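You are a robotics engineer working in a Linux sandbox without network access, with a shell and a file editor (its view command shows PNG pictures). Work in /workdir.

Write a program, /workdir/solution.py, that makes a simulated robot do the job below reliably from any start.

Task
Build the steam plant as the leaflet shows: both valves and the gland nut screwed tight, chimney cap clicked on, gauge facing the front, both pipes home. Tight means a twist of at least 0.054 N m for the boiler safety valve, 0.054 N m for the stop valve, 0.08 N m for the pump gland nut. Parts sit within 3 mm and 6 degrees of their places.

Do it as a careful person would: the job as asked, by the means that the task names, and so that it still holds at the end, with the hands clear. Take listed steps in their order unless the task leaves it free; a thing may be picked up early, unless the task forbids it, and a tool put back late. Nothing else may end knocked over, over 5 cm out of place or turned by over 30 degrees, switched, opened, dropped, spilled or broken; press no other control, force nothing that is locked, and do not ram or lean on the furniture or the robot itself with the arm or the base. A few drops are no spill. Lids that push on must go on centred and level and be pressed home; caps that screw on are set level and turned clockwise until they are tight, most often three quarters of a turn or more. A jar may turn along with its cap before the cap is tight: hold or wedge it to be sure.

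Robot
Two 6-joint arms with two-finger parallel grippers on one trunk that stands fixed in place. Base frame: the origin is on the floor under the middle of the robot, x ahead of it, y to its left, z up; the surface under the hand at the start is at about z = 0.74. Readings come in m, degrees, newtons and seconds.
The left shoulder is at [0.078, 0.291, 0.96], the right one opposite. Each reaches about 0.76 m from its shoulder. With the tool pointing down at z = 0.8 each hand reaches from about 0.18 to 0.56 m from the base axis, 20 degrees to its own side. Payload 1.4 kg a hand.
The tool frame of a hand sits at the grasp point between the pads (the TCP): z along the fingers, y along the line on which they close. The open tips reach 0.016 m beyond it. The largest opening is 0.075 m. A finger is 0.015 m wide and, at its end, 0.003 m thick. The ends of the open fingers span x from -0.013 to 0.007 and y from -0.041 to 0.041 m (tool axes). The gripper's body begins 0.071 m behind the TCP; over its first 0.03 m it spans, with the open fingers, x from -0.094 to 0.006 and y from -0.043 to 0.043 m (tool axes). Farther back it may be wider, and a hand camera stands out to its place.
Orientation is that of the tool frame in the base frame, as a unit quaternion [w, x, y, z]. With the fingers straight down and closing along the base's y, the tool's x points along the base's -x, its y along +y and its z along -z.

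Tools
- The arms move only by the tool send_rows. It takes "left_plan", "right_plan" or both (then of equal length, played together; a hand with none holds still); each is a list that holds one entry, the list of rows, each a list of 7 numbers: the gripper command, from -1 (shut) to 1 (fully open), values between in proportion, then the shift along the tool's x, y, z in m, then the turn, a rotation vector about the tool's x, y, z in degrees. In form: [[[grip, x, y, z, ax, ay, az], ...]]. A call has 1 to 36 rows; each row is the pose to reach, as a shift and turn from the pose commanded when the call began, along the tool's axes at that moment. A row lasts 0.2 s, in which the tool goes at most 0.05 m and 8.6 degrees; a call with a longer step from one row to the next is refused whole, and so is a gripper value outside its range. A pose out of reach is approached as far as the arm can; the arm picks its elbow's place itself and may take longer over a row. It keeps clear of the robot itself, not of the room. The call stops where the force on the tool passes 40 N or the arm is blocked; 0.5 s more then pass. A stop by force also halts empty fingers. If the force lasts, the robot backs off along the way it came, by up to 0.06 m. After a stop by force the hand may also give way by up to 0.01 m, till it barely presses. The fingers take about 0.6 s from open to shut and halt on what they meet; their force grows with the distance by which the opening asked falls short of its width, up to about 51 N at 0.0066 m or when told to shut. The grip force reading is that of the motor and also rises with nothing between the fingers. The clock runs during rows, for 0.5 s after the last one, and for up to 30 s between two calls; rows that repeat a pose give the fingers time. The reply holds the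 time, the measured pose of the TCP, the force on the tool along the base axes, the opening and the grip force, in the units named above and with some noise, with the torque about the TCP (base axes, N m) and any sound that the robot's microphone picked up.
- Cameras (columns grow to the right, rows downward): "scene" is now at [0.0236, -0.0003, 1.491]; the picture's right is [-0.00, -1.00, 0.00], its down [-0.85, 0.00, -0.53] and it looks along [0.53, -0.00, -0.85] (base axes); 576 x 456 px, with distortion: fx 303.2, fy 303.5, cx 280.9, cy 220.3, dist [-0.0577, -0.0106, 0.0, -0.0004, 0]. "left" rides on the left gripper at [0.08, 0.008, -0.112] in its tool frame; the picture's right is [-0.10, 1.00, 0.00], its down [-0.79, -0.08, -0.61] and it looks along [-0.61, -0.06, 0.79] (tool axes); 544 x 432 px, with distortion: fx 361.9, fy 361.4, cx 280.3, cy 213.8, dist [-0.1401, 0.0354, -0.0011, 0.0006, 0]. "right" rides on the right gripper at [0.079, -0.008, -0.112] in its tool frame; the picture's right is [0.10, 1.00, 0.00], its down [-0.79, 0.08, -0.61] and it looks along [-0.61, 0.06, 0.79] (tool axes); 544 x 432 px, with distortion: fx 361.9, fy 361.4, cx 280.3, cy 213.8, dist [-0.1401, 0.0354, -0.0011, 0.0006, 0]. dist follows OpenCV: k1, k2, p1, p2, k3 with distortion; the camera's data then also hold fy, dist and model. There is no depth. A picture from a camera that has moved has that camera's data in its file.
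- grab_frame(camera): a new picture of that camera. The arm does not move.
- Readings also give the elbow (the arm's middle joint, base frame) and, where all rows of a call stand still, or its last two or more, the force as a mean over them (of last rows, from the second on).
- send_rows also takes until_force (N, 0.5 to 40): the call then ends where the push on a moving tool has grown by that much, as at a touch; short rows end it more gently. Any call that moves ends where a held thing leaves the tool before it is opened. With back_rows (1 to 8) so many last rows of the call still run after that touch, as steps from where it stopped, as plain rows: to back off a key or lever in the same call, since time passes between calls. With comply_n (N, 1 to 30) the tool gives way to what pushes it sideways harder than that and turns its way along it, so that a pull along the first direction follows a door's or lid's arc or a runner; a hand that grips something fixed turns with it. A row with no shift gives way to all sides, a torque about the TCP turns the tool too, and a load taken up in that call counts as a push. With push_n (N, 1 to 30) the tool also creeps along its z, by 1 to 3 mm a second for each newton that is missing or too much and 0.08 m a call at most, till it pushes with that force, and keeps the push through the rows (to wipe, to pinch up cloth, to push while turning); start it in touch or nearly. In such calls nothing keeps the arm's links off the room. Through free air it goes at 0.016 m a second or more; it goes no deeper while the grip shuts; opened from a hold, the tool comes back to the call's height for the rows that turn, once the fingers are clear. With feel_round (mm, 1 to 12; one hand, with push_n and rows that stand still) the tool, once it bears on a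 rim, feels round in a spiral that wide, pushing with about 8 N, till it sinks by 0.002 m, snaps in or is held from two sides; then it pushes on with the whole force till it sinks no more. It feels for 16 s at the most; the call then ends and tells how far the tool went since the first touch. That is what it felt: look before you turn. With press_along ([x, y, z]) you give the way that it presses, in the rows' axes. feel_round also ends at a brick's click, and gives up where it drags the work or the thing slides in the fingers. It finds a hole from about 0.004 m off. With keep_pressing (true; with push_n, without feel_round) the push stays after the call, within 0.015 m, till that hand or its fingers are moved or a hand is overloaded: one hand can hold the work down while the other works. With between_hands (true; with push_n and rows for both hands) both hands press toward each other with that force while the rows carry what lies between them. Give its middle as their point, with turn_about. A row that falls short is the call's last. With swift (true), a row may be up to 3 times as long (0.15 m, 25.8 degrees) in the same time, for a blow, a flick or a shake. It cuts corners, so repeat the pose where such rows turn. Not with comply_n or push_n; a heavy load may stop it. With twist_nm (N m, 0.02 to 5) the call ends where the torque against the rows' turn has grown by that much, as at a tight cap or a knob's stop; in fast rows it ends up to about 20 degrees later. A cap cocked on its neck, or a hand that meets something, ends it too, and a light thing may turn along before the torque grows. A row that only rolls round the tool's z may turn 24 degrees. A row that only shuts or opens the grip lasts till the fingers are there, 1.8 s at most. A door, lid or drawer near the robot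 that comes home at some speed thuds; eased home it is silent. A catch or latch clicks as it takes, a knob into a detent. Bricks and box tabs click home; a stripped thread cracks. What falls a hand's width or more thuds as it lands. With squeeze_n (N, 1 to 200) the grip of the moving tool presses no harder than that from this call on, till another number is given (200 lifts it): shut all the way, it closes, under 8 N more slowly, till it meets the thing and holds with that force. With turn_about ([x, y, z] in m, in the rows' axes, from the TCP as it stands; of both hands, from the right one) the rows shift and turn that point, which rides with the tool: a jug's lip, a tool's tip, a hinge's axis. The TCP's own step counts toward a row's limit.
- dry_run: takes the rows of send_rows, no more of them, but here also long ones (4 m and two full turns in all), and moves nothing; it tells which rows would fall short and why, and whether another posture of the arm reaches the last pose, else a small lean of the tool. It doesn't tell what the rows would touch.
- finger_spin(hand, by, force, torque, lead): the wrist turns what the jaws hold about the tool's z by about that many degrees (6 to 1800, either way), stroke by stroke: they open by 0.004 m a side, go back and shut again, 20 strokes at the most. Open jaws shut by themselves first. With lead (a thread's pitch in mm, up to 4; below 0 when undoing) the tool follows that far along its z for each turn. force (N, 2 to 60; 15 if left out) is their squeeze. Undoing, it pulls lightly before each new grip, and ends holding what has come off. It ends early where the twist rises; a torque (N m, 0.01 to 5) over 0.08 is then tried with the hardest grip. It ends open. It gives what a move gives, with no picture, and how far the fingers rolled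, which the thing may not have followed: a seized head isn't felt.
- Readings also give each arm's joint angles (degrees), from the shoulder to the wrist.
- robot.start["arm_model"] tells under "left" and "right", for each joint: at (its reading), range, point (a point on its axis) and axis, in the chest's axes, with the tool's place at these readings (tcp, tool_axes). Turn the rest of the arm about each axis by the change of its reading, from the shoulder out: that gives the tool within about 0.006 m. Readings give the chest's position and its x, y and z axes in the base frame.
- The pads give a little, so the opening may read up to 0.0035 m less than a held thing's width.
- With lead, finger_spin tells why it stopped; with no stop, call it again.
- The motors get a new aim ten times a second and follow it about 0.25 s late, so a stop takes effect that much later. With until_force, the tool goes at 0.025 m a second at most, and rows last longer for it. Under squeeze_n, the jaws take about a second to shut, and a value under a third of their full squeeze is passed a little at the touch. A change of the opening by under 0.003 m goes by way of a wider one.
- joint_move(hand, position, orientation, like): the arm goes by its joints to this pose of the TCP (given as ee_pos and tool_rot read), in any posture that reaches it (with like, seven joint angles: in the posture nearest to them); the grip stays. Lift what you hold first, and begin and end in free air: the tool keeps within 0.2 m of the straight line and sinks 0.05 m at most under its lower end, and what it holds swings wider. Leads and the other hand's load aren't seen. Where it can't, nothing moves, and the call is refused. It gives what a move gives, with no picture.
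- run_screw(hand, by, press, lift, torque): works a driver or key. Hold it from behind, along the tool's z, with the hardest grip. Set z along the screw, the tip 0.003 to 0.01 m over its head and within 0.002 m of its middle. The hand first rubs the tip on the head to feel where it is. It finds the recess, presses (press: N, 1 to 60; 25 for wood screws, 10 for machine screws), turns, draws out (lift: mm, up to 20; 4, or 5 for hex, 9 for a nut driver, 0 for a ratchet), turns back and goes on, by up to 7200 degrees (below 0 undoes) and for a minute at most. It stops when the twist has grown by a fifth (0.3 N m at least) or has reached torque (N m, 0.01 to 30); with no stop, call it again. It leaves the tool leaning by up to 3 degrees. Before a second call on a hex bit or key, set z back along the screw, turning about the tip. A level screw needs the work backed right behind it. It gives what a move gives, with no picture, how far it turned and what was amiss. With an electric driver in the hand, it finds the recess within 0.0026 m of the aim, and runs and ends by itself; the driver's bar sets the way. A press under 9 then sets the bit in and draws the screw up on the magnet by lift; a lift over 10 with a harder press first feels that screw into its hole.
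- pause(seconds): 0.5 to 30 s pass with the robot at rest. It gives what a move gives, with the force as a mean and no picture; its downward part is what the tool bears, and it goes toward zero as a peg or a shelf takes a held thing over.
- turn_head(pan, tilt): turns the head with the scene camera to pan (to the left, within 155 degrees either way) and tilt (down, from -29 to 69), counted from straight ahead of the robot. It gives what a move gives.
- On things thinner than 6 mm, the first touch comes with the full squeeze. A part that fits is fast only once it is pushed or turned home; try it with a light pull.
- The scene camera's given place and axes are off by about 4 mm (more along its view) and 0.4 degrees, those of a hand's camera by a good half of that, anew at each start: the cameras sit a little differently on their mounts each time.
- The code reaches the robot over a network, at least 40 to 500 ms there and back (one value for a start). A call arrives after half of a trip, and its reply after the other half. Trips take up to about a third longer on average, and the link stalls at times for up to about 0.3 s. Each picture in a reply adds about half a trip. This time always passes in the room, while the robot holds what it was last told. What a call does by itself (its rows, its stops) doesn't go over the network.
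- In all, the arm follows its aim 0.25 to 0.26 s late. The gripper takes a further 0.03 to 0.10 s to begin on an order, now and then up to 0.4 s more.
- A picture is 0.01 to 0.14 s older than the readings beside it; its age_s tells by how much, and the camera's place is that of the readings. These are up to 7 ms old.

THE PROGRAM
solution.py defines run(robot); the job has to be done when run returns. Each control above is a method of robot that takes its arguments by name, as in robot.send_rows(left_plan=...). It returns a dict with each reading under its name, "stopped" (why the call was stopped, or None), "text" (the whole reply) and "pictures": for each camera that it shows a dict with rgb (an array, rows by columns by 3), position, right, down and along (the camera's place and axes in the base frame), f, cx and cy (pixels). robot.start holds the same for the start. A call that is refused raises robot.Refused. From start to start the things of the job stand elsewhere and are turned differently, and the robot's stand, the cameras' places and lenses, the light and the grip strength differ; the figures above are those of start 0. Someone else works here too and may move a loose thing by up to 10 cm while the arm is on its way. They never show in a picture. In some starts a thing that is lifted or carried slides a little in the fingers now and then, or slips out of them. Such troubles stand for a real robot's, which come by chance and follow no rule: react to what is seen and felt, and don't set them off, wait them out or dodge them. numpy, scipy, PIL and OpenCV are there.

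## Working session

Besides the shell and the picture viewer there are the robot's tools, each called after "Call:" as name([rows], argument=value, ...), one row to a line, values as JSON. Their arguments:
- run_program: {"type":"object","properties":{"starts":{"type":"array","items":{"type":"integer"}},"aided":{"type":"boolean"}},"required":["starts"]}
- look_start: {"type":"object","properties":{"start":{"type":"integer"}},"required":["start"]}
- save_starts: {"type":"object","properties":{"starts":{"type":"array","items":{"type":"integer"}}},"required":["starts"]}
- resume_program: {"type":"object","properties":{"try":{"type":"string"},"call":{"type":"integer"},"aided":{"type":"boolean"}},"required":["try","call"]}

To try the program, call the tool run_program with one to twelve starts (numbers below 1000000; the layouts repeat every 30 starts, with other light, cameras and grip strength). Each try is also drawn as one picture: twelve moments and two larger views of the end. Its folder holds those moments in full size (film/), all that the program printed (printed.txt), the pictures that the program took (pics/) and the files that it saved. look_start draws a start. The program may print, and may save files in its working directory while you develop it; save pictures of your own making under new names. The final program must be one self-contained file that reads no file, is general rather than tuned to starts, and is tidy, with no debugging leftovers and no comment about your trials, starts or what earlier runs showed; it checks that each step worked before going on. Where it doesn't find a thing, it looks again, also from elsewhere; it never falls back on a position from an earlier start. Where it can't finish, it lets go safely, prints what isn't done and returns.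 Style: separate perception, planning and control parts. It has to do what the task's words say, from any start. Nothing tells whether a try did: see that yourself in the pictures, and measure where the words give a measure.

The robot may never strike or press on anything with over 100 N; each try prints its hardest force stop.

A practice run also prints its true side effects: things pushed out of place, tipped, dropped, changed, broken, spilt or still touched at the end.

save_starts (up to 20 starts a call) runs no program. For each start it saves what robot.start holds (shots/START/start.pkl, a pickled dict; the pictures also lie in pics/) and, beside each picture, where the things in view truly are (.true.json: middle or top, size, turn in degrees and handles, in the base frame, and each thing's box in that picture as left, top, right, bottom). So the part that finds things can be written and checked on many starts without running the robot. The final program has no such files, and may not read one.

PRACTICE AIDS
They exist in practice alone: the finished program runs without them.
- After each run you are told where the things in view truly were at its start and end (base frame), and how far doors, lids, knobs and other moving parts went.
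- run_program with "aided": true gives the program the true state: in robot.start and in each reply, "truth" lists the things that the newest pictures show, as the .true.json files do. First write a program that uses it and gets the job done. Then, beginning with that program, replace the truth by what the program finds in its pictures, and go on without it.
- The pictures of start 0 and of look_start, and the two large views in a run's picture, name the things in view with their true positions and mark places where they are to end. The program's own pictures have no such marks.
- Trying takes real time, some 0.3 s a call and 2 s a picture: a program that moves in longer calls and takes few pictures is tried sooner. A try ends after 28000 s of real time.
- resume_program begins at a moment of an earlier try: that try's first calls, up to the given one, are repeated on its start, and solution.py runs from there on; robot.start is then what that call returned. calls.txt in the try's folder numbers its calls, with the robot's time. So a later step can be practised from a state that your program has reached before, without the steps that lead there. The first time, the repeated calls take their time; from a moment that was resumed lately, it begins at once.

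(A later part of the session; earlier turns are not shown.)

```bash
cd /workdir; cat src/42_pilot.py; cat src/50_job.py
```

```text
# =============================================================================
# Control: moving about and looking
# =============================================================================

# Poses of the left tool (x, y, z, heading, pitch); the right one mirrors them.
PARK = (0.22, 0.5, 1.02, 50, 10)
SURVEY = [(0.25, 0.36, 0.98, 15, -5), (0.24, 0.12, 0.97, -45, -5), (0.30, 0.20, 1.0, -20, 12),
          (0.44, 0.14, 0.98, -30, 22), (0.40, 0.17, 0.97, 50, 12), (0.46, 0.38, 1.0, 10, 22),
          (0.37, 0.50, 0.97, -65, 10)]
SURVEY_CHANGES = [(0, 0, 0, 0, 0), (0, 0.04, 0.02, -10, 6), (0.01, -0.04, 0, 10, 8)]
WORK_AREA = (0.2, -0.62), (0.86, 0.7)
SEARCH_ORDER = ("boiler", "firebox", "tank", "pump", "wide pipe", "narrow pipe", "lid", "chimney", "ram",
                "gauge", "burner", "strainer", "cap", "gland nut", "stop valve", "safety valve")
LEAST_SIGHT, FAIR_SIGHT = 0.42, 0.66
WIDE_WAYS, NARROW_WAYS = ((1, 0), (0.55, 0), (1, 60)), ((0.55, 200), (0.28, 400))
HOLD_SHIFT, HOLD_TURN = np.array([1.5, 0.8, 1.5]) * MM, np.array([1.5, 3, 2]) * DEG
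PADS = np.array([0, 0, 8]) * MM
SEAT_SHIFT, SEAT_TURN = 2.3 * MM, 4 * DEG


def posture(hand, spot):
    x, y, z, yaw, pitch = spot
    sign = 1 if hand.side == "left" else -1
    return hand.model.solve(pose(tool_rotation(sign * yaw * DEG, pitch * DEG), (x, sign * y, z)))


def stand_off(space, hand, near, cloud):
    """The pose from which a pose near a grasp is best approached, and to which the hand draws back."""
    options = [shift(z=up) @ near @ shift(z=-back)
               for up, back in ((0, 0.06), (0.03, 0.03), (0.06, 0), (0, 0.03), (0.03, 0), (0, 0.01))]

    def worth(option):
        angles = hand.model.solve(option)
        return sum(min(spare, 0) for spare in (
            space.room(straight(near, option), cloud).min() - 10 * MM, space.forearm_gap(hand.model, angles) - 10 * MM,
            stand_gap(hand.model, option) - STAND_GAP, hand.model.leeway(angles) - DEG))

    return max(options, key=worth)


def is_same(one, other):
    return one.name == other.name and np.linalg.norm(one.middle - other.middle) < 15 * MM


def mishaps(kind):
    """How a part may stand beside its seat: tilted, up on its pins, or swung about one of them."""
    sides = [sign * axis for axis in (X_AXIS, Y_AXIS) for sign in (1, -1)]
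    places = [shift(z=3 * MM) @ turn(side, 8 * DEG) for side in sides]
    places += [shift(*(6 * MM * side + min(kind.entry, 8) * MM * UP)) for side in sides]
    if kind.symmetry != ROUND:
        places += [turn(UP, yaw * DEG, share * kind.shape.high[1] * Y_AXIS)
                   for yaw in (10, -10, 20, -20, 30, -30) for share in (0, 0.85, -0.85)]
    return places


class Pilot:
    """Takes the arms from place to place, clear of the scene and of each other."""

    def __init__(self, rig, scene):
        self.rig, self.scene = rig, scene

    def carried(self, hand):
        return [body for body in self.scene.parts.values() if hand.frame in body.chain()]

    def space(self):
        return Space(self.scene, [body for hand in self.rig.hands for body in self.carried(hand)])

    def clouds(self, hand, opening):
        """Points on the gripper, at its widest, and on its load; and points between its fingers."""
        widest = max(hand.opening, opening or 0)
        loads = [carry(inverse(hand.pose) @ body.world, thinned(body.shape.skin, 5 * MM))
                 for body in self.carried(hand)]
        return np.vstack([gripper_cloud(hand.model, widest), *loads]), swept_fingers(0, widest)

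    def drive(self, hand, path, pace, opening, space):
        """Travels a path. The jaws move on the way, unless they would sweep near something."""
        is_late = opening is not None and abs(opening - hand.opening) > 2 * MM and space.measure(
            hand.model.tool(path[:len(path) // 2 + 1:2]), swept_fingers(hand.opening, opening))[0].min() < 5 * MM
        hand.travel(path, pace, None if is_late else opening)
        if is_late:
            hand.grip(opening)

    def try_go(self, hand, goal, opening=None, ways=WIDE_WAYS):
        other, space = self.rig.other(hand), self.space()
        if arm_gap(hand.model, goal, other.model, other.angles) < ARM_GAP / 2:
            return False
        for berth, detours in ways:
            path = plan_path(space, hand.model, hand.angles, goal, self.clouds(hand, opening),
                             other.model, other.angles, LOADED_CRUISE if hand.load else CRUISE, berth, detours)
            if path is not None:
                with contextlib.suppress(Blocked):
                    self.drive(hand, path, np.sqrt(berth) * (0.7 if hand.load else 1.0), opening, space)
                    return True
                break
        return False

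    def work_free(self, hand, opening=None):
        """Draws an empty hand back from what it is about to touch, and narrows its jaws to an opening."""
        def is_free():
            return hand.load or self.space().room(hand.pose[None], solid_cloud(hand.model, hand.opening))[0] > 2 * MM

        if not is_free():
            hand.head_for(stand_off(self.space(), hand, hand.pose, gripper_cloud(hand.model, hand.opening)))
        if opening is not None and opening < hand.opening and is_free():
            hand.grip(opening)

    def go(self, hand, goal, opening=None):
        """Gets to a posture, if need be by a narrow way. Returns whether the other arm had to be parked."""
        if self.try_go(hand, goal, opening):
            return False
        other = self.rig.other(hand)
        self.work_free(other)
        self.work_free(hand, opening)
        self.try_go(other, posture(other, PARK))
        if not self.try_go(hand, goal, opening, WIDE_WAYS + NARROW_WAYS):
            raise Trouble(f"no clear path for the {hand.side} arm")
        return True

    def make_room(self, hand, tools):
        """Parks the other arm if it is near any of the poses that a hand is about to take."""
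        other = self.rig.other(hand)
        if arm_gap(hand.model, hand.model.solve(tools), other.model, other.angles).min() < 1.5 * ARM_GAP:
            self.park(other)

    def park(self, hand):
        self.go(hand, posture(hand, PARK))

    def post(self, hand, marks, hiding, other_path=(), **wishes):
        """Brings a hand to where its camera shows the marks. Returns whether it got there."""
        other = self.rig.other(hand)
        goal = plan_view(self.space(), hand, marks, hiding, other.model, [other.angles, *other_path], **wishes)
        return goal is not None and self.try_go(hand, goal, WIDEST)


class Watcher:
    """Takes the pictures that keep the scene true."""

    def __init__(self, pilot):
        self.pilot, self.rig, self.scene = pilot, pilot.rig, pilot.scene
        self.doubted, self.sights, self.surveys = [], {}, 0

    def look(self, hand, loose=None):
        """A picture from a hand, placed by what it shows. If that fails, a second one is taken."""
        for is_last in False, True:
            view = hand.look()
            if self.scene.register(view) or loose and self.scene.register(view, loose):
                hand.anchor(view)
            if view.is_placed or is_last:
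                return view
            self.rig.call("pause", seconds=1)

    def survey(self):
        """Pictures of the whole table, from both hands and the head; each time from a little elsewhere."""
        views, change = [], np.array(SURVEY_CHANGES[self.surveys % len(SURVEY_CHANGES)])
        self.surveys += 1
        for hand in self.rig.hands:
            for spot in SURVEY:
                goal = posture(hand, spot + change)
                if hand.model.leeway(goal) > 0 and self.pilot.try_go(hand, goal, 0):
                    views.append(self.look(hand))
            self.pilot.park(hand)
        for pan in (20, -20):
            views.append(self.rig.overview(pan, 50))
            self.scene.register(views[-1])
        return views

    def find_parts(self, names, views, area=WORK_AREA):
        for name in names:
            self.scene.parts.pop(name, None)
        finder = Finder(self.scene, views, *area)
        phantoms = [one for one, other in itertools.combinations(self.doubted, 2)
                    if one.name in names and is_same(one, other)]
        for body in [*self.scene.parts.values(), *phantoms]:
            finder.exclude(body)
        for name in sorted(names, key=SEARCH_ORDER.index):
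            body = finder.find(KINDS[name])
            if body:
                self.scene.note(body)
                self.sights[name] = list(views)
                finder.exclude(body)

    def take_stock(self):
        """Surveys the table, and searches for the loose parts that are not surely where they were."""
        views, parts = self.survey(), self.scene.parts
        loose = [body for body in parts.values() if body.parent is None and not self.scene.near_seat(body)]
        judge = loose and Judge(self.scene, views)
        rated = by_quality(judge.best_of(KINDS[body.name], [body.local]) for body in loose)
        for body in rated:
            self.scene.note(body)
            self.sights[body.name] = views
        unsure = {body.name: body for body in rated if body.quality < SURE_QUALITY}
        self.find_parts([name for name in KINDS if name in unsure or name not in parts], views)
        for name, body in unsure.items():
            self.scene.note(by_quality([body, parts.get(name)])[0])

    def refit(self, body, views):
        """Fits a part that stands on the plant to pictures, and rates it."""
        body.loosen_about(body.local[:3, 3], information(2.5 * MM, 4 * DEG))
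        outlines, _ = fit([(view, body) for view in views], [body],
                          [other for other in self.scene.bodies() if other.name != body.name])
        body.quality = edge_support(outlines.values())
        return body

    def refind(self, body, views):
        """A copy of a resting part, fitted to pictures."""
        if not self.scene.near_seat(body):
            return Judge(self.scene, views).follow(body)
        return self.refit(Body(body.name, body.shape, body.local), views)

    def sight(self, hand, body, is_shaded=False):
        """Refits a resting part to a new picture, and to earlier ones if they agree.

        A poor fit is doubted once, unless the hand is so near that it shades the part."""
        view = self.look(hand, body)
        earlier = [other for other in self.sights.pop(body.name, []) if other.is_placed and view.is_placed]
        earlier = earlier and best_views(earlier, body, neighbours(body, self.scene.bodies()), 2)
        found = self.refind(body, [view, *earlier])
        if earlier and found.quality < SURE_QUALITY:
            alone = self.refind(body, [view])
            if alone.quality > found.quality + 0.12:
                found, earlier = alone, []
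        body.local, body.quality = found.local, found.quality
        is_new = not self.scene.near_seat(body) and not any(is_same(body, other) for other in self.doubted)
        if body.quality < (FAIR_SIGHT if is_new and not is_shaded else LEAST_SIGHT):
            self.doubted.append(copy.copy(body))
            raise Lost(f"the {body.name} is not where it was")
        self.sights[body.name] = [view, *earlier]

    def find_in_hand(self, body, views, slack):
        """Fits a held part to pictures; unless it looks right, tries how it may have slid, swung or spun."""
        expected, down = body.local, -views[0].tool.world[2, :3] * [1, 0, 1]
        places = [shift(*(drop * MM * down)) @ turn(Y_AXIS, swing * DEG, PADS) @ expected
                  for drop in (0, 4, 8, 12, 17) for swing in (0, 12, -12, 25, -25)]
        if KINDS[body.name].symmetry != ROUND:
            places += [expected @ turn(UP, spin * DEG) for spin in (13, -13)]
            places += [turn(X_AXIS, roll * DEG, PADS) @ expected for roll in (7, -7, 14, -14)]
        trials = []
        for place in places:
            body.local, scale = place, 2 if trials else slack
            body.loosen_about(np.zeros(3), information(scale * HOLD_SHIFT, scale * HOLD_TURN))
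            outlines, _ = fit([(view, body) for view in views], [body], self.scene.bodies(), (6, 4, 2, 1))
            support, count = edge_support(outlines.values()), sum(map(len, outlines.values()))
            trials.append(((support - 0.4) * count + (0 if trials else 10 + 0.06 * count / slack),
                           body.local, body.prior, body.info))
            if len(trials) == 1 and support > 0.55 + 0.08 * slack:
                break
        _, body.local, body.prior, body.info = max(trials, key=lambda trial: trial[0])

    def measure(self, hand, observer, base=None, slack=1.0, earlier=()):
        """Fits the hand's load, the hand and the part's base to pictures from the hands."""
        body, views = hand.load, [*(self.look(eye) for eye in (hand, observer) if eye), *earlier]
        body.parent = views[0].tool
        self.find_in_hand(body, views, slack)
        free = [body, *views]
        if base in self.scene.seated:
            free.append(base.loosen(information(0.5 * MM, 0.5 * DEG), KINDS[base.name].seat_pose))
        pairs = [(view, body) for view in views] + [p for view in views for p in self.scene.landmarks(view)]
        outlines, _ = fit(pairs, free, self.scene.bodies(), (1.5, 1, 0.7))
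        hand.anchor(views[0])
        body.parent = hand.frame
        body.quality = edge_support(outlines[view, body] for view in views)
        return views

    def shows_seated(self, kind, views):
        """Whether pictures show a part on its seat. It is left at the pose that they show."""
        body = self.scene.parts[kind.name]
        seat = self.scene.seat_like(kind, body.world)

        def better(best, places, by):
            rival = by_quality(self.refit(Body(kind.name, kind.shape, place), views) for place in places)[0]
            return rival if best is None or rival.quality > best.quality + by else best

        best = better(better(None, [seat], 0), [body.world], 0.03)
        if best.quality < LEAST_QUALITY and not kind.well:
            best = better(best, [seat @ mishap for mishap in mishaps(kind)], 0.12)
            best = better(best, [best.local], 0.02)
        self.scene.detach(body)
        body.local, body.quality = best.local, best.quality
        miss = twist_between(self.scene.seat_like(kind, body.world), body.world)
        return (body.quality > LEAST_SIGHT and np.linalg.norm(miss[:3]) < SEAT_SHIFT
                and np.linalg.norm(miss[3:]) < SEAT_TURN)

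    def close_ups(self, kind):
        """Pictures of a part's seat from two sides."""
        marks = carry(self.scene.seat_of(kind), thinned(kind.shape.skin, 8 * MM))
        marks = marks[marks[:, 2] > marks[:, 2].max() - 15 * MM] if kind.well else marks
        hiding, views = self.scene.bodies([self.scene.parts.get(kind.name)]), []
        for hand in [hand for hand in self.rig.hands * 2 if not hand.load]:
            if len(views) < 2 and self.pilot.post(hand, marks, hiding + self.rig.other(hand).bodies(),
                                                  eyes=[view.world[:3, 3] for view in views],
                                                  slope=(70 if kind.well else 35) * DEG):
                views.append(self.look(hand))
        return views

    def confirm(self, kind, views):
        """Notes a part as seated if these pictures, or else close-ups, show it so."""
        views = [view for view in views if view.is_placed]
        if views and self.shows_seated(kind, views) or self.shows_seated(kind, views + self.close_ups(kind)):
            self.scene.attach(kind)
        return self.scene.is_seated(kind)

    def review(self, skipped=()):
        """Checks that the parts which can be seen are still on their seats."""
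        self.rig.has_knocked = False
        kinds = [kind for kind in KINDS.values() if self.scene.is_seated(kind)]
        views = [view for kind in kinds if kind.name in ("boiler", "pump") for view in self.close_ups(kind)]
        for kind in kinds:
            if kind.name not in (*ENCLOSED, *skipped) and self.scene.board in self.scene.base_of(kind).chain():
                self.confirm(kind, views)

    def look_around(self, body):
        """Pictures of the table around where a part was, from the head and from both hands, kept high over it."""
        spot, around = body.middle, np.arange(12) * np.pi / 6
        marks = np.c_[spot[:2] + 0.1 * np.c_[np.cos(around), np.sin(around)], np.full(12, BOARD_TOP + 0.02)]
        views = []
        for hand in sorted(self.rig.hands, key=lambda hand: -hand.model.base[1, 3] * spot[1])[::-1]:
            for slope in 75 * DEG, 45 * DEG:
                eyes = [view.world[:3, 3] for view in views]
                if self.pilot.post(hand, marks, self.scene.seated, eyes=eyes, slope=slope,
                                   headroom=2 * body.shape.radius):
                    views.append(self.look(hand))
            self.pilot.park(hand)
        views.append(self.rig.overview(heading(spot) / DEG, 50))
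        self.scene.register(views[-1])
        return views

    def find_again(self, kind):
        """Looks for a part around where it last was, then on its seat, then all over the table."""
        name, parts, boiler = kind.name, self.scene.parts, KINDS["boiler"]
        last, views, found, is_home = parts.get(name), [], [], False

        def search(area):
            self.find_parts([name], views, area)
            return by_quality(found + [parts.pop(name, None)])

        if last:
            views = self.look_around(last)
            if self.scene.is_seated(boiler) and np.linalg.norm((last.middle - parts["boiler"].middle)[:2]) < 0.08:
                views += self.close_ups(boiler)
            found = search((last.middle[:2] - 0.16, last.middle[:2] + 0.16))
        if last and self.scene.near_seat(last) and not (found and found[0].quality > 0.8):
            parts[name] = last
            is_home = self.shows_seated(kind, self.close_ups(kind))
            if is_home or last.quality > LEAST_QUALITY:
                last.quality += COLOUR_CREDIT
                found = by_quality(found + [last])
        if not found or found[0].quality < SURE_QUALITY:
            if found:
                parts[name] = found[0]
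            views += self.survey()
            found = search(WORK_AREA)
        if not found:
            self.doubted = []
            raise Lost(f"the {name} is nowhere to be seen")
        self.scene.note(found[0])
        if found[0] is last and is_home and self.scene.is_fast(kind):
            self.scene.attach(kind)

# =============================================================================
# The job
# =============================================================================

MOST_LEGS, MOST_DEAD_ENDS, MOST_REPAIRS = 14, 3, 6


def first_look(rig):
    """Parks the arms out of the head's sight and finds the board."""
    for hand in rig.hands:
        hand.find_mount()
        hand.travel([posture(hand, PARK)], opening=0)
    for pan, tilt in (0, 54), (10, 46), (-10, 62):
        scene = Scene.from_overview(rig.overview(pan, tilt))
        if scene:
            return scene
    raise Trouble("the bedplate was not found")


@contextlib.contextmanager
def tolerated():
    """Reports trouble in a step that the job can go on without."""
    try:
        yield
    except Trouble as trouble:
        print(f"trouble: {trouble}")


class Builder:
    """Fits the parts in the leaflet's order, and gets over what goes wrong on the way."""

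    def __init__(self, rig):
        self.rig, self.scene = rig, first_look(rig)
        self.pilot = Pilot(rig, self.scene)
        self.watcher = Watcher(self.pilot)
        self.fitted, self.doubtful = set(), []

    def router(self, kind, barred=()):
        return Router(self.scene, self.rig.hands, kind, barred)

    def carry_out(self, kind, leg, barred):
        """Makes a transfer. If it fails, the hand draws back and the grasp is barred."""
        transfer = Transfer(self.watcher, kind, leg)
        try:
            transfer.run()
        except Trouble as trouble:
            self.rig.has_knocked |= transfer.has_touched
            if transfer.attempted is not None:
                barred.append((leg.hand, transfer.attempted))
            with tolerated():
                transfer.abandon(isinstance(trouble, Lost))
            raise

    def lay_down(self):
        """Empties the hands onto the board."""
        for body in [hand.load for hand in self.rig.hands if hand.load]:
            kind, barred = KINDS[body.name], []
            for _ in range(3):
                leg = body.parent and self.router(kind, barred).way_down(body)
                with tolerated():
                    if leg:
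                        self.carry_out(kind, leg, barred)

    def early_leg(self, kind, barred):
        """A transfer that moves a part aside now, if the plant will stand in the way when its turn comes."""
        self.lay_down()
        body, future = self.scene.parts[kind.name], self.scene.foreseen(kind)
        late = Router(future, self.rig.hands, kind).first_leg(future.parts[kind.name])
        if late and late.cost < 3 * TRANSFER_COST or self.scene.near_seat(body):
            return None
        early = self.router(kind, barred).first_leg(body, future)
        return early if early and (not late or early.cost < late.cost - 1.5) else None

    def next_leg(self, kind, barred):
        """The next transfer on a part's way to its seat; none while an earlier part is off its own."""
        if self.rig.has_knocked:
            self.watcher.review(self.doubtful)
        if self.missing()[0] != kind.name:
            return None
        leg = self.router(kind, barred).first_leg(self.scene.parts[kind.name])
        if leg is None:
            raise Lost(f"there is no way to take the {kind.name} to its seat")
        return leg

    def work_on(self, kind, choose):
        """Makes the transfers that are chosen for a part, and finds it again when it is lost."""
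        barred, dead_ends, lost, dropped = [], 0, kind.name not in self.scene.parts, False
        for _ in range(MOST_LEGS):
            leg = None
            try:
                if lost:
                    self.lay_down()
                    self.watcher.find_again(kind)
                if dropped:
                    self.prepare()
                lost = dropped = False
                leg = not self.scene.is_seated(kind) and choose(kind, barred)
                if not leg:
                    return
                self.carry_out(kind, leg, barred)
            except Trouble as trouble:
                print(f"trouble: {trouble}")
                lost, dropped = lost or isinstance(trouble, (Lost, Unseen)), dropped or isinstance(trouble, Dropped)
                dead_ends += leg is None
            if dead_ends == MOST_DEAD_ENDS:
                return

    def prepare(self):
        """Finds the loose parts, and moves aside those that could not be reached later."""
        self.watcher.take_stock()
        for kind in KINDS.values():
            self.work_on(kind, self.early_leg)
            self.lay_down()

    def fit(self, kind):
        """Fits a part, or puts one right that has been disturbed."""
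        is_repair = kind.name in self.fitted
        self.lay_down()
        if not (is_repair and self.watcher.confirm(kind, []) or self.scene.is_pinned(kind)):
            self.work_on(kind, self.next_leg)
        if self.scene.is_seated(kind):
            self.fitted.add(kind.name)
            self.rig.has_knocked |= is_repair
        elif self.missing()[0] == kind.name:
            self.lay_down()
            body = self.scene.parts.get(kind.name)
            if not (is_repair and body and self.scene.near_seat(body)):
                raise Trouble(f"the {kind.name} could not be fitted")
            self.scene.attach(kind)
            self.doubtful.append(kind.name)

    def build(self):
        """Fits the first part that is missing, till a last look finds none."""
        self.prepare()
        for _ in range(len(KINDS) + 2 * MOST_REPAIRS):
            if not self.missing():
                self.watcher.review(self.doubtful)
            if not self.missing():
                return
            self.fit(KINDS[self.missing()[0]])

    def finish(self):
        """Lets go, draws the arms back and returns the parts that are not surely fitted."""
        self.lay_down()
        for hand in self.rig.hands:
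            with tolerated():
                self.pilot.park(hand)
        return self.doubtful + self.missing()

    def missing(self):
        return [name for name, kind in KINDS.items() if not self.scene.is_seated(kind)]


def run(robot):
    missing = list(KINDS)
    with tolerated():
        builder = Builder(Rig(robot))
        with tolerated():
            builder.build()
        missing = builder.finish()
    print(f"not fitted: {', '.join(missing)}" if missing else "the steam plant is built")
```

```bash
cd /workdir; cat src/36_sight.py src/24_colour.py src/28_search.py
```

```text
# =============================================================================
# Planning: where to look from
# =============================================================================

LINK = Shape(20 * MM, 20 * MM).rod(WHITE, 42, -40, 300).done()
SIGHT = unit([0, -0.14, 1])
GAZES = np.array([tool_rotation(*np.array(angles) * DEG) for angles in itertools.product(
    range(-60, 61, 15), range(-20, 71, 10), range(-90, 91, 30))])
DISTANCES = (0.19, 0.22, 0.26, 0.31, 0.38, 0.46)


def gripper_bodies(tool, opening):
    bodies = [Body("palm", PALM, np.eye(4), tool)]
    for side in (1, -1):
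        place = shift(y=side * opening / 2)
        bodies += [Body("finger", FINGERS[side], place, tool),
                   Body("slider", SLIDERS[side], place, tool)]
    return bodies


def arm_bodies(model, angles, opening):
    """The gripper, its camera and the long links."""
    tool, places, _ = model.chain(angles)
    links = [Body("link", LINK, pose(basis(b - a), a)) for a, b in zip(places[1:3], places[2:4])]
    return gripper_bodies(Frame(tool), opening) + links + [Body("camera", CAMERA, tool @ model.mount)]


def viewpoints(model, target):
    """Motor angles and camera poses from which a hand's camera looks at a point."""
    rots = rotation(UP * heading(target - model.base[:3, 3])) @ GAZES
    tools = np.tile(np.eye(4), (len(DISTANCES), len(rots), 1, 1))
    tools[..., :3, :3] = rots
    tools[..., :3, 3] = [target - rots @ carry(model.mount, SIGHT * distance) for distance in DISTANCES]
    tools = tools.reshape(-1, 4, 4)
    return model.solve(tools), tools


def plan_view(space, hand, marks, hiding, other_model, other_path, eyes=(), slope=30 * DEG, along=None, headroom=0.0):
    """Motor angles for a hand to see the marks from, or None. It keeps the headroom over the floor.

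    It looks across the other eyes' sight, and in part along a direction if one is given."""
    model, target = hand.model, marks.mean(0)
    angles, tools = viewpoints(model, target)
    sights = (tools @ model.mount)[:, :3, 3] - target
    cost = (0.5 * posture_cost(model, angles, tools) + 12 * np.linalg.norm(sights, axis=1)
            + ((np.arcsin(unit(sights)[:, 2]) - slope) / (25 * DEG)) ** 2
            + 0.3 * abs(angles - hand.angles).max(1))
    for eye in eyes:
        cost += 0.6 / (np.sin(angle_between(sights, eye - target)) ** 2 + 0.02)
    if along is not None:
        cost += 2 * (1 - abs(unit(sights) @ along) / 0.55).clip(0)
    order = np.argsort(cost)[:np.isfinite(cost).sum()]
    for other_angles in other_path:
        order = order[arm_gap(model, angles[order], other_model, other_angles) > ARM_GAP + 10 * MM]
    order = order[space.forearm_gap(model, angles[order]) > 15 * MM][:900]
    margins, heights = space.measure(tools[order], solid_cloud(model, WIDEST))
    order = order[np.minimum(margins, heights - headroom) > 11 * MM]
    best, least = None, np.inf
    for i in order[:60]:
        if cost[i] < least:
            camera = Camera(hand.optics, tools[i] @ model.mount)
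            seen = camera.sees(marks, hiding + gripper_bodies(Frame(tools[i]), WIDEST)).mean()
            if seen > 0.2 and cost[i] + 6 * (1 - seen) < least:
                best, least = angles[i], cost[i] + 6 * (1 - seen)
    return best

# =============================================================================
# Perception: what the colours of a picture speak for
# =============================================================================

# Brightness, redness and yellowness as logarithms, taken against the board's colour:
# for each material their means, spreads and correlations.
TONES = {
    BRASS: ((-0.26, 0.20, 0.47), (0.24, 0.06, 0.15), (-0.5, -0.5, 0.7)),
    COPPER: ((-0.37, 0.39, 0.26), (0.26, 0.14, 0.11), (-0.6, -0.6, 0.8)),
    BRONZE: ((-0.58, 0.36, 0.37), (0.19, 0.09, 0.10), (-0.6, -0.6, 0.85)),
    LAGGING: ((-0.96, 0.50, 0.34), (0.18, 0.08, 0.10), (-0.3, 0.2, 0.1)),
    BLACK: ((-1.20, 0.07, 0.00), (0.26, 0.06, 0.08), (0.0, 0.1, 0.7)),
    STEEL: ((0.04, 0.09, -0.02), (0.26, 0.07, 0.08), (-0.5, -0.5, 0.5)),
    MESH: ((-0.50, 0.08, 0.01), (0.15, 0.06, 0.06), (-0.2, -0.2, 0.8)),
    WHITE: ((0.22, 0.08, 0.01), (0.14, 0.03, 0.06), (0.0, 0.0, 0.7)),
    RED: ((-0.59, 0.88, 0.07), (0.17, 0.23, 0.06), (-0.6, -0.5, -0.1)),
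    ENAMEL: ((-0.67, 0.82, 0.00), (0.11, 0.15, 0.03), (-0.2, -0.3, 0.0)),
    MAT: ((-0.03, 0.00, 0.00), (0.12, 0.03, 0.03), (-0.6, -0.7, 0.8)),
    TABLE: ((0.08, 0.17, 0.18), (0.11, 0.03, 0.03), (-0.5, -0.4, 0.7)),
}
SURROUNDINGS = ((-0.02, 0, 0), (0.09, 0.02, 0.02), (-0.3, -0.3, 0.4))
TONE_AXES = np.float32([[1 / 3, 1 / 3, 1 / 3], [1, -1, 0], [0, 1, -1]]).T
PART_MATERIALS = range(RED + 1)
ODDS_SCALE = 50
USUAL_MAT = (145.0, 148.0, 128.0)


def tones(colours):
    return np.log(np.float32(colours) + 10) @ TONE_AXES


def likelihood(tone, mean, spread, links):
    """A heavy-tailed density of tones."""
    ab, ac, bc = links
    root = np.linalg.cholesky(np.array([[1, ab, ac], [ab, 1, bc], [ac, bc, 1]]) * np.outer(spread, spread))
    white = (tone - np.float32(mean)) @ np.float32(np.linalg.inv(root).T)
    return (1 + dot(white, white) / 5) ** -4 / np.float32(np.diag(root).prod())


def cover(mask, view, body):
    """Blanks a body's convex outline in a mask."""
    points = carry(inverse(view.world) @ body.world, body.shape.skin)
    points = points[points[:, 2] > 0.02]
    if len(points) > 2:
        outline = cv2.convexHull(np.int32(view.pixels(points).clip(-3000, 3000)))
        cv2.fillConvexPoly(mask, outline, 0)
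        cv2.polylines(mask, [outline], True, 0, 5)


def colour_evidence(view, scene):
    """For each pixel and material, the log odds that a part of that material shows there."""
    mat = scene.mat_tone(view)
    tone = tones(view.image) - mat
    window = 2 * int(0.07 * view.focal[0] / (view.world[2, 3] - TABLE_HEIGHT)) + 1
    around = tones(cv2.medianBlur(view.image, min(window, 151))) - mat
    ground = likelihood(tone - around, *SURROUNDINGS) + 0.3 * sum(
        likelihood(tone, *TONES[material]) for material in (MAT, TABLE))
    plate, paper = np.ones((2,) + tone.shape[:2], np.uint8)
    cover(plate, view, scene.bedplate)
    cover(paper, view, scene.leaflet)
    ground += likelihood(tone, *TONES[ENAMEL]) * (1 - plate)
    odds = np.stack([likelihood(tone, *TONES[material]) for material in PART_MATERIALS], -1)
    any_part = odds.mean(-1, keepdims=True) + 0.05
    odds = (odds + 0.08 * any_part) / (0.25 * ground[..., None] + 0.4 * any_part)
    for grey in STEEL, MESH, WHITE:
        odds[paper == 0, grey] = odds[paper == 0, grey].clip(max=0.4)
    return np.int8(np.log(odds).clip(-2, 2) * ODDS_SCALE)


def open_pixels(view, bodies):
    """The mask of pixels that neither the robot nor one of the bodies takes up."""
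    mask = np.ones(view.size[::-1], np.uint8)
    for body in view.screens + bodies:
        cover(mask, view, body)
    return mask

# =============================================================================
# Perception: finding the parts
# =============================================================================

VOXEL, LAYER, LAYERS = 4 * MM, 5 * MM, 18
LEAST_QUALITY, SURE_QUALITY, COLOUR_CREDIT = 0.55, 0.75, 0.15


def shown_share(view, body, others):
    points = carry(body.world, body.shape.skin[::len(body.shape.skin) // 16])
    return view.sees(points, others).mean() if view.may_show(body) else 0.0


def best_views(views, body, others, count):
    """Views that show the body large and from different sides."""
    sights = np.array([view.world[:3, 3] - body.middle for view in views])
    worth = np.array([shown_share(view, body, others) * view.focal[0] for view in views])
    worth, chosen = worth / np.linalg.norm(sights, axis=1), []
    while len(chosen) < count and worth.max() > 0:
        chosen.append(views[worth.argmax()])
        worth *= np.minimum(angle_between(sights, sights[worth.argmax()]) / (40 * DEG), 1) ** 0.5
        worth[views.index(chosen[-1])] = 0
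    return chosen


def neighbours(body, bodies, reach=0.12):
    return [other for other in bodies if other.name != body.name
            and np.linalg.norm(other.middle - body.middle) < reach + other.shape.radius < 0.3]


def edge_support(outlines):
    outlines = list(outlines)
    return sum(o.support() * len(o) for o in outlines) / (sum(map(len, outlines)) + 10)


def overlap(body, others):
    """The share of a body that lies within other parts."""
    points = carry(body.world, body.shape.skin[::len(body.shape.skin) // 40])
    inside = np.zeros(len(points), bool)
    for other in others:
        if other.name in KINDS and np.linalg.norm(other.middle - body.middle) < other.shape.radius + body.shape.radius:
            planes = other.shape.planes
            inside |= (carry(inverse(other.world), points) @ planes[:, :3].T + planes[:, 3]).max(1) < -MM
    return inside.mean()


def loosen_on_floor(scene, body, lean, distance=6 * MM, angle=15 * DEG):
    """Rests a body on the ground and frees it to slide, turn and roll; over a step or in a holder it may lean."""
    level = (np.ptp(scene.ground(carry(body.world, body.shape.hull))) < MM
             and not scene.is_perched(body.shape, body.local))
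    is_held = scene.holder_of(body.shape, body.local)
    upright = level and body.local[2, 2] > np.cos((2.5 if is_held else 8) * DEG)
    if upright:
        body.local = pose(align(body.local[:3, 2], UP) @ body.local[:3, :3], body.local[:3, 3])
    body.local = scene.set_down(body.shape, body.local)
    axis, lean = body.local[:3, 2], 0.7 * DEG if upright else 6 * DEG if is_held else 2 * DEG if level else lean
    info = information([distance, distance, MM if level else 2 * MM], 1.0)
    info[3:, 3:] = np.linalg.inv(angle ** 2 * (np.outer(UP, UP) + np.outer(axis, axis)) + lean ** 2 * np.eye(3))
    body.loosen_about(body.local[:3, 3] if is_held else body.middle, info)


def leanings(place):
    """A part's pose in its holder: upright, and leaning to each side."""
    return [place] + [place @ turn(axis, angle * DEG) for axis in (X_AXIS, Y_AXIS) for angle in (13, -13)]


def end_for_end(kind, place):
    """Poses of a lying part with its ends swapped."""
    centre = kind.shape.skin.mean(0)
    if kind.symmetry == ROUND:
        return [turn(UP, np.pi, carry(place, centre)) @ place @ shift(z=step * MM) for step in (0, 4, -4)]
    return [place @ turn(axis, np.pi, centre) @ shift(z=step * MM)
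            for axis in (X_AXIS, Y_AXIS)[:2 // kind.symmetry] for step in (0, 4, -4)]


def right_way_round(best, swapped):
    """The better of a lying part's fits; if the ends differ only by small things, the one that explains more edges."""
    rival = by_quality(swapped)[0]
    if KINDS[best.name].symmetry != ROUND and abs(rival.quality - best.quality) < 0.07:
        return rival if rival.explained > best.explained else best
    return rival if rival.quality > best.quality + 0.01 else best


class Judge:
    """Fits resting parts to registered views and rates the outcome by edges and colours."""

    def __init__(self, scene, views):
        self.scene, self.views = scene, views
        self.evidence = {view: colour_evidence(view, scene) for view in views}

    def colour_match(self, body, views, others):
        """The mean evidence over what the views show of a body."""
        shape, world = body.shape, body.world
        sample = slice(None, None, len(shape.skin) // 200 + 1)
        normals = shape.skin_normal[sample] @ world[:3, :3].T
        points = carry(world, shape.skin[sample]) + 0.4 * MM * normals
        total, weights = 0.0, 1e-9
        for view in views:
            sight = view.world[:3, 3] - points
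            weight = dot(normals, unit(sight)) / np.linalg.norm(sight, axis=1)
            index = np.flatnonzero(weight > 0)
            index = index[view.sees(points[index], others + [body])]
            u, v = np.int32(view.project(points[index]).T + 0.5)
            total += self.evidence[view][v, u, shape.material[sample][index]] @ weight[index]
            weights += weight[index].sum()
        return total / weights / ODDS_SCALE

    def rate(self, body, outlines, others):
        """Notes how well a body looks, less what speaks against its resting so."""
        scene, shape, place = self.scene, body.shape, body.local
        colours = self.colour_match(body, [outline.view for outline in outlines], others)
        doubt = (0.02 * max(abs(scene.rises(shape, place)).min() / MM - 2, 0)
                 + 0.02 * np.clip(scene.imbalance(shape, place) / MM - 3, 0, 10)
                 + 0.6 * max(overlap(body, others) - 0.25, 0) - 0.04 * np.clip(2 * place[2, 2], -1, 1)
                 + 0.03 * bool(place[2, 2] < 0.999 and scene.holder_of(shape, place)))
        body.quality = edge_support(outlines) + COLOUR_CREDIT * colours - doubt
        body.explained = sum((outline.support() - 0.4) * outline.weight @ outline.weight for outline in outlines)

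    def try_pose(self, kind, place, views, others, stages, lean=15 * DEG):
        """Fits a part from a first pose; the body's quality tells how good it looks."""
        body = Body(kind.name, kind.shape, place)
        for spreads in stages:
            loosen_on_floor(self.scene, body, lean)
            outlines, _ = fit([(view, body) for view in views], [body], others, spreads, rounds=3)
        self.rate(body, outlines.values(), others)
        return body

    def follow(self, body):
        """The part at or near the pose that it was last seen in, rated by the first view."""
        kind, others = KINDS[body.name], neighbours(body, self.scene.bodies())

        def fits(places):
            return by_quality(self.try_pose(kind, place, self.views, others, [(5, 2.5), (1.5, 1, 0.7)], 3 * DEG)
                              for place in places)

        def better(best, places, by):
            rivals = fits(places)
            return rivals[0] if rivals and rivals[0].quality > best.quality + by else best

        best = fits([body.local])[0]
        if kind.name in HOLDERS_ON_BOARD and self.scene.holder_of(kind.shape, best.local):
            best = better(best, leanings(spun_like(self.scene.in_holder(kind.name), best.local)), 0.01)
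        best = better(best, self.stepped(kind, best.local, self.views[0]), 0.03)
        if best.quality < 0.8:
            steps = 9 * MM * np.exp(2j * np.pi * np.arange(6) / 6)
            best = better(best, [shift(step.real, step.imag) @ body.local for step in steps]
                          + [turn(UP, yaw * DEG, body.middle) @ body.local for yaw in (20, -20, 40, -40)], 0.06)
        if abs(best.local[2, 2]) < 0.8:
            best = right_way_round(best, fits(end_for_end(kind, best.local) + end_for_end(kind, body.local)))
        if kind.symmetry != ROUND and (best.quality < 0.8 or abs(best.local[2, 2]) < 0.8):
            best = better(best, [best.local @ turn(UP, spin * DEG) for spin in (13, -13, 26, -26)], 0.02)
        self.rate(best, [Outline(self.views[0], best, others)], others)
        return best

    def stepped(self, kind, place, view):
        """Poses that look alike in a view, but rest on top of a holder instead of beside it, or the reverse."""
        middle = carry(place, kind.shape.middle)
        sight, sign = view.world[:3, 3] - middle, -1 if self.scene.is_perched(kind.shape, place) else 1
        heights = {holder.shape.high[2] for holder in self.scene.holders if place[2, 2] < 0.8
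                   and np.linalg.norm((holder.middle - middle)[:2]) < kind.shape.radius + 10 * MM}
        return [shift(*(sign * share * height * sight / sight[2])) @ place for height in heights for share in (0.6, 1)]

    def variants(self, kind, place):
        """Poses that are easily mistaken for this one: spun, end for end, or leaning off the board."""
        middle = carry(place, kind.shape.middle)
        spins = np.arange(0, 360 / kind.symmetry, 30) * DEG if kind.symmetry else [0]
        ends = [place] if place[2, 2] > 0.8 else [
            place, turn(UP if place[2, 2] > -0.8 else X_AXIS, np.pi, middle) @ place]
        places = [end @ turn(UP, spin) for end in ends for spin in spins]
        inset = [self.scene.inset(middle + step * MM, self.scene.board) for step in np.eye(3)]
        if abs(inset[2]) < kind.shape.radius and ends[-1][2, 2] > 0.8:
            axis = ends[-1][:3, 2]
            level = turn(unit(cross(axis, UP)), angle_between(axis, UP), middle) @ ends[-1]
            steepest = np.arctan2(18 * MM, np.ptp(kind.shape.hull[:, 1]))
            hinge = cross(unit(np.subtract(inset, inset[2])), UP)
            places += [turn(hinge, share * steepest, middle) @ level for share in (0, 0.5, 0.9)]
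        return places

    def best_of(self, kind, places):
        """The best-looking body from first poses at one site, or None if the site is hidden."""
        probe = Body(kind.name, kind.shape, places[0])
        others = neighbours(probe, self.scene.bodies())
        views = best_views(self.views, probe, others, 4)
        if not views or max(shown_share(view, probe, others) for view in views) < 0.4:
            return None
        rough = lambda starts: by_quality(
            self.try_pose(kind, place, views[:2], others, [(5, 2.5)]) for place in starts)
        firsts = rough(places)
        seconds = by_quality(firsts[1:] + rough(self.variants(kind, firsts[0].local)
                                                + self.stepped(kind, firsts[0].local, views[0])))
        fine = lambda starts: by_quality(
            self.try_pose(kind, place, views, others, [(3, 1.5), (1, 0.7)]) for place in starts)
        best = fine(body.local for body in seconds[:3])[0]
        if abs(best.local[2, 2]) < 0.8 and best.quality > LEAST_QUALITY:
            best = right_way_round(best, fine(end_for_end(kind, best.local)))
        return best


def attitudes(kind):
    return [place for rest in resting_poses(kind) for place in turned_poses(kind, rest, 20 * DEG)]


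def by_quality(bodies):
    return sorted((body for body in bodies if body), key=lambda body: -body.quality)


class Finder(Judge):
    """Searches a patch of the table for parts."""

    def __init__(self, scene, views, low, high):
        super().__init__(scene, views)
        self.grid = np.stack(np.meshgrid(*map(np.arange, low, high, [VOXEL] * 2), indexing="ij"), -1)
        self.floor = scene.ground(self.grid, ramp=30 * MM)
        self.volume = self.gather_volume()
        behind = carry(inverse(scene.leaflet.world), np.dstack([self.grid, self.floor]))
        self.taken = (behind[..., 1] > -5 * MM) & (abs(behind[..., 0]) < LEAFLET.high[0])
        self.taken |= scene.off_table(self.grid) > 10 * MM

    def gather_volume(self):
        """The views' mean evidence, by material, layer above the floor and place."""
        known = self.scene.holders + list(self.scene.parts.values())
        masks = {view: open_pixels(view, known) * self.scene.table_pixels(view) for view in self.views}
        volume = np.zeros((len(PART_MATERIALS), LAYERS) + self.floor.shape, np.float32)
        for layer in range(LAYERS):
            points = np.dstack([self.grid, self.floor + (layer + 0.5) * LAYER]).reshape(-1, 3)
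            total, weights = np.full((len(points), len(volume)), -0.5, np.float32), np.full(len(points), 0.5)
            for view in self.views:
                local = carry(inverse(view.world), points)
                index = np.flatnonzero(abs(local[:, :2]).max(1) < local[:, 2])
                pixels = view.pixels(local[index])
                inside = view.contains(pixels)
                index, (u, v) = index[inside], np.int32(pixels[inside].T + 0.5)
                weight = masks[view][v, u] * np.minimum(0.3 / local[index, 2], 1)
                total[index] += self.evidence[view][v, u] * np.float32(weight[:, None] / ODDS_SCALE)
                weights[index] += weight
            volume[:, layer] = (total.T / weights).reshape((-1,) + self.floor.shape)
        return volume

    def exclude(self, body):
        """Keeps other parts out of the room that a body takes up."""
        points = carry(body.world, body.shape.skin)
        mask = np.zeros(self.floor.shape, np.uint8)
        cells = np.int32((points[:, :2] - self.grid[0, 0]) / VOXEL + 0.5)
        cv2.fillConvexPoly(mask, cv2.convexHull(cells[:, ::-1].copy()), 1)
        self.volume[:, :, mask > 0] = np.minimum(self.volume[:, :, mask > 0], -1)

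    def colour_scores(self, shape, place):
        """The evidence for a part in this attitude at every place of the grid; all its materials count."""
        shown = np.flatnonzero(shape.skin_normal @ place[2, :3] > -0.5)
        sample = np.random.default_rng(0).choice(shown, 90)
        points, materials = carry(place, shape.skin[sample]), shape.material[sample]
        weights = np.bincount(materials)[materials] ** -0.7
        layers = np.int32(points[:, 2] / LAYER).clip(0, LAYERS - 1)
        cells, pad = np.int32(np.round(points[:, :2] / VOXEL)), 20
        rows, columns = self.floor.shape
        score = np.zeros((rows + 2 * pad, columns + 2 * pad), np.float32)
        for material, layer, (i, j), weight in zip(materials, layers, pad - cells, weights / weights.sum()):
            score[i:i + rows, j:j + columns] += (self.volume[material, layer] + 2) * np.float32(weight)
        return score[pad:-pad, pad:-pad] - 2

    def sites(self, kind):
        """Likely poses of a part, grouped by place, the best first."""
        found = []
        for place in attitudes(kind):
            score = self.colour_scores(kind.shape, place) - 9 * self.taken + 0.15 * place[2, 2]
            for _ in range(8):
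                i, j = np.unravel_index(score.argmax(), score.shape)
                found.append((score[i, j], shift(*self.grid[i, j], self.floor[i, j]) @ place))
                score[max(i - 6, 0):i + 7, max(j - 6, 0):j + 7] = -9
        sites = []
        for score, place in sorted(found, key=lambda entry: -entry[0]):
            middle = carry(place, kind.shape.middle)
            site = next((site for site in sites if np.linalg.norm(site[0] - middle) < 25 * MM), None)
            if site is None and score > -1.2:
                sites.append((middle, [place]))
            elif site is not None and len(site[1]) < 8:
                site[1].append(place)
        return [places for _, places in sites[:16]]

    def on_ledge(self, kind, top):
        """Likely poses of a part that has fallen onto a ledge, by its edges alone."""
        steps = np.array([(x, y, 0) for x, y in itertools.product(range(-26, 27), repeat=2) if np.hypot(x, y) < 27])
        probe = Body(kind.name, kind.shape, shift(*top))
        views, found = best_views(self.views, probe, neighbours(probe, self.scene.bodies()), 4), []
        for place in attitudes(kind) if views else []:
            body, scores = Body(kind.name, kind.shape, shift(*top) @ place), 0
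            for view in views:
                moves = view.project(body.middle + steps * MM) - view.project(body.middle)
                reach, outline = int(min(abs(moves).max() + 1, MAP_MARGIN)), Outline(view, body)
                u, v = np.int32(moves + reach + 0.5).clip(0, 2 * reach).T
                scores += outline.slide(reach, 1.5)[v, u] / (len(outline) + 50)
            for _ in range(2):
                best = scores.argmax()
                found.append((scores[best], shift(*steps[best] * MM) @ body.local))
                scores[np.linalg.norm(steps - steps[best], axis=1) < 10] = -9
        for view in views:
            view.forget()
        return [place for _, place in sorted(found, key=lambda entry: -entry[0])[:10]]

    def find(self, kind):
        """The best-looking pose of a part, or None if nothing looks like it."""
        sites = self.sites(kind)
        if kind.name in HOLDERS_ON_BOARD:
            sites.insert(1, leanings(self.scene.in_holder(kind.name)))
        found = []
        for count, places in enumerate(sites, 1):
            found = by_quality(found + [self.best_of(kind, places)])
            if found and found[0].quality > max(1.05 - 0.07 * count, SURE_QUALITY):
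                return found[0]
        for top, radius in self.scene.ledges():
            is_own = kind.name in HOLDERS_ON_BOARD and abs(self.scene.in_holder(kind.name)[:3, 3] - top).max() < 0.03
            places = (is_own or radius == BOILER_TOP_RADIUS) and self.on_ledge(kind, top)
            found = by_quality(found + [places and self.best_of(kind, places)])
        return found[0] if found and found[0].quality > LEAST_QUALITY else None
```

```bash
cd /workdir; cat dev/ed.py; cat dev/t7.py; cat dev/detall.sh; sed -n 1,110p src/10_shape.py; grep -n "strainer" src/*.py
```

```text
import re
def sub(f,a,b,n=1):
    f='/workdir/src/'+f if not f.startswith('/') else f
    s=open(f).read(); assert a in s,(f,a); open(f,'w').write(s.replace(a,b,n))
def method(f,name,new,cls=None):
    """replace (or, with an empty text, delete) a method or function"""
    f='/workdir/src/'+f; s=open(f).read(); k=s.index('class '+cls) if cls else 0
    m=re.compile(r'^( *)def %s\('%name,re.M).search(s,k); ind=len(m.group(1)); i=m.start()
    if s[:i].rstrip('\n').split('\n')[-1].strip().startswith('@'): i=s.rindex('\n',0,i-1)+1
    e=re.compile(r'\n\n+(?= {0,%d}\S)'%ind).search(s,m.end()); j=e.start() if e else len(s.rstrip('\n'))
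    new=new.strip('\n')
    s=s[:i]+new+s[j:] if new else s[:i].rstrip('\n')+s[j:]
    open(f,'w').write(s)
from offline import *
sets={}
for run,last,extra in ('032_start208',61,()),('030_start118',60,()),('030_start148',60,()),('031_start151',0,range(740,800)),('031_start171',0,range(565,580)):
    O=Off(run); O.stock(); sc=O.scene; b=sc.parts['strainer']
    vs={n:O.views[n] for n in O.views}
    for n in O.files:
        if (max(vs)<n<=last or n in extra) and 'scene' not in O.files[n]: vs[n]=O.view(n,.03)
    vs={n:v for n,v in vs.items() if v.is_placed and shown_share(v,b,[])>.6 and np.linalg.norm(v.world[:3,3]-b.middle)<.4}
    for v in vs.values(): v.learn=None; v.forget()
    print(run,where(b),list(vs)); sets[run]=(sc,vs)
pickle.dump(sets,open('/tmp/strainers.pkl','wb'))
show([(v,sc.parts['strainer'],f'{r[-3:]} {n}') for r,(sc,vs) in sets.items() for n,v in list(vs.items())[-6:]],sc,220,cols=6)
cd /workdir/dev; rm -f /tmp/det*.png; python3 det.py 1 2 3 8 10 12 > /tmp/d1 & python3 det.py 9 15 20 21 24 29 >/tmp/d2; wait
cat /tmp/d1 /tmp/d2 | tr '|' '\n' | grep -E '!!|NONE|vol| 0\.[0-7][0-9] ' | tr '\n' '|'
python3 - <<'F'
import cv2,glob
from crops import sheet
t=[]
for f in sorted(glob.glob('/tmp/det*.png')):
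    im=cv2.imread(f); t+=[im[y:y+200,x:x+200] for y in range(0,im.shape[0],200) for x in range(0,1600,200) if im[y:y+200,x:x+200].any()]
cv2.imwrite('/tmp/a.png',sheet(t,8))
F

# =============================================================================
# Solid models
# =============================================================================

EDGE_STEP = 1.2 * MM
SKIN_STEP = 2.5 * MM
CREASE_WEIGHT = 0.5


def midpoints(length, step, most=60):
    count = int(np.clip(round(length / step), 1, most))
    return (np.arange(count) + 0.5) / count


class Shape:
    """A solid of turned and convex pieces, given in mm, sampled for seeing and touching."""

    def __init__(self, edge_step=EDGE_STEP, skin_step=SKIN_STEP, contrast=1.0):
        self.edge_step, self.skin_step, self.contrast = edge_step, skin_step, contrast
        self.blocks = []
        self._cones, self._edges, self._limbs, self._skin = [], [], [], []

    def turned(self, material, profile, at=(0, 0, 0), axis=UP, crease=CREASE_WEIGHT):
        """A body of revolution; the (radius, height) profile runs counter-clockwise."""
        profile, origin, axes = np.array(profile, float) * MM, np.array(at) * MM, basis(axis)
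        runs = np.diff(profile, axis=0)
        normals = unit(np.stack([runs[:, 1], -runs[:, 0]], 1))

        def ring(radius, step):
            angle = 2 * np.pi * midpoints(max(2 * np.pi * radius, 8 * step), step, 90)
            return np.outer(np.cos(angle), axes[:, 0]) + np.outer(np.sin(angle), axes[:, 1])

        for (r0, z0), (r1, z1), (nr, nz) in zip(profile, profile[1:], normals):
            if abs(z1 - z0) < 1e-5:
                z1 = z0 + 1e-5
            self._cones.append(np.r_[origin + axes[:, 2] * z0, axes[:, 2], z1 - z0, r0, r1])
            length = np.hypot(r1 - r0, z1 - z0)
            for share in midpoints(length, self.skin_step):
                r, z = r0 + (r1 - r0) * share, z0 + (z1 - z0) * share
                out = ring(r, self.skin_step)
                self._add_skin(origin + out * r + axes[:, 2] * z, out * nr + axes[:, 2] * nz,
                               material)
            if nr > 0.3:
                for share in midpoints(length, self.edge_step):
                    r, z = r0 + (r1 - r0) * share, z0 + (z1 - z0) * share
                    self._limbs.append(np.r_[origin + axes[:, 2] * z, axes[:, 2], r, nr, nz])
        for i, (r, z) in enumerate(profile):
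            if r > 0:
                before, after = normals[max(i - 1, 0)], normals[min(i, len(normals) - 1)]
                sharp = before @ after < 0.65 or i in (0, len(profile) - 1)
                out = ring(r, self.edge_step)
                self._add_edge(origin + out * r + axes[:, 2] * z, cross(axes[:, 2], out),
                               out * before[0] + axes[:, 2] * before[1],
                               out * after[0] + axes[:, 2] * after[1], crease * sharp)
        return self

    def rod(self, material, radius, low, high, **place):
        return self.turned(material, [(0, low), (radius, low), (radius, high), (0, high)], **place)

    def tube(self, material, radius, bore, low, high, floor=None, **place):
        """A rod bored from the top, down to its floor or right through."""
        wall = [(radius, low), (radius, high), (bore, high)]
        if floor is None:
            return self.turned(material, [(bore, low)] + wall + [(bore, low)], **place)
        return self.turned(material, [(0, low)] + wall + [(bore, floor), (0, floor)], **place)

    def bent(self, material, radius, path):
        for a, b in zip(path, path[1:]):
            run = np.subtract(b, a)
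            self.turned(material, [(radius, 0), (radius, np.linalg.norm(run))], at=a,
                        axis=unit(run), crease=0)
        return self

    def convex(self, material, corners, crease=CREASE_WEIGHT):
        corners = np.array(corners, float) * MM
        hull = ConvexHull(corners)
        self.blocks.append((np.unique(hull.equations.round(6), axis=0), corners))
        for i, (face, others) in enumerate(zip(hull.simplices, hull.neighbors)):
            normal = hull.equations[i, :3]
            a, b, c = corners[face]
            u, v = np.meshgrid(midpoints(np.linalg.norm(b - a), self.skin_step, 120),
                               midpoints(np.linalg.norm(c - a), self.skin_step, 120))
            keep = u + v <= 1
            inside = a + np.outer(u[keep], b - a) + np.outer(v[keep], c - a)
            self._add_skin(np.vstack([inside, a, b, c]), normal, material)
            for k, j in enumerate(others):
                other = hull.equations[j, :3]
                if j > i and normal @ other < 0.9999:
                    p, q = corners[np.sort(np.delete(face, k))]
                    share = midpoints(np.linalg.norm(q - p), self.edge_step, 120)
                    self._add_edge(p + np.outer(share, q - p), unit(q - p), normal, other,
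                                   crease * (normal @ other < 0.3))
        return self

    def box(self, material, x, y, z, **look):
        return self.convex(material, list(itertools.product(x, y, z)), **look)

    def mark(self, radius, at, axis=UP, weight=CREASE_WEIGHT):
        """A circle drawn on the surface, such as the rim of a small hole."""
        axes = basis(axis)
        angle = 2 * np.pi * midpoints(2 * np.pi * radius * MM, self.edge_step * 0.8)
        out = np.outer(np.cos(angle), axes[:, 0]) + np.outer(np.sin(angle), axes[:, 1])
        self._add_edge((at + out * radius) * MM, cross(axes[:, 2], out), axes[:, 2], axes[:, 2],
                       weight)
        return self

    def line(self, start, end, normal, width=1.0):
        """A straight line drawn on the surface."""
        run = end - start
src/12_parts.py:157:def strainer_shape(radius=9, foot=6.1, head=33.9, shoulder=39.8, knob=3, neck=42.5, top=44.5):
src/16_kinds.py:104:    Kind("strainer", strainer_shape(), ROUND, "tank", (0, 0, 4), 12,
src/16_kinds.py:118:ENCLOSED = ("burner", "strainer")
src/42_pilot.py:14:                "gauge", "burner", "strainer", "cap", "gland nut", "stop valve", "safety valve")
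```

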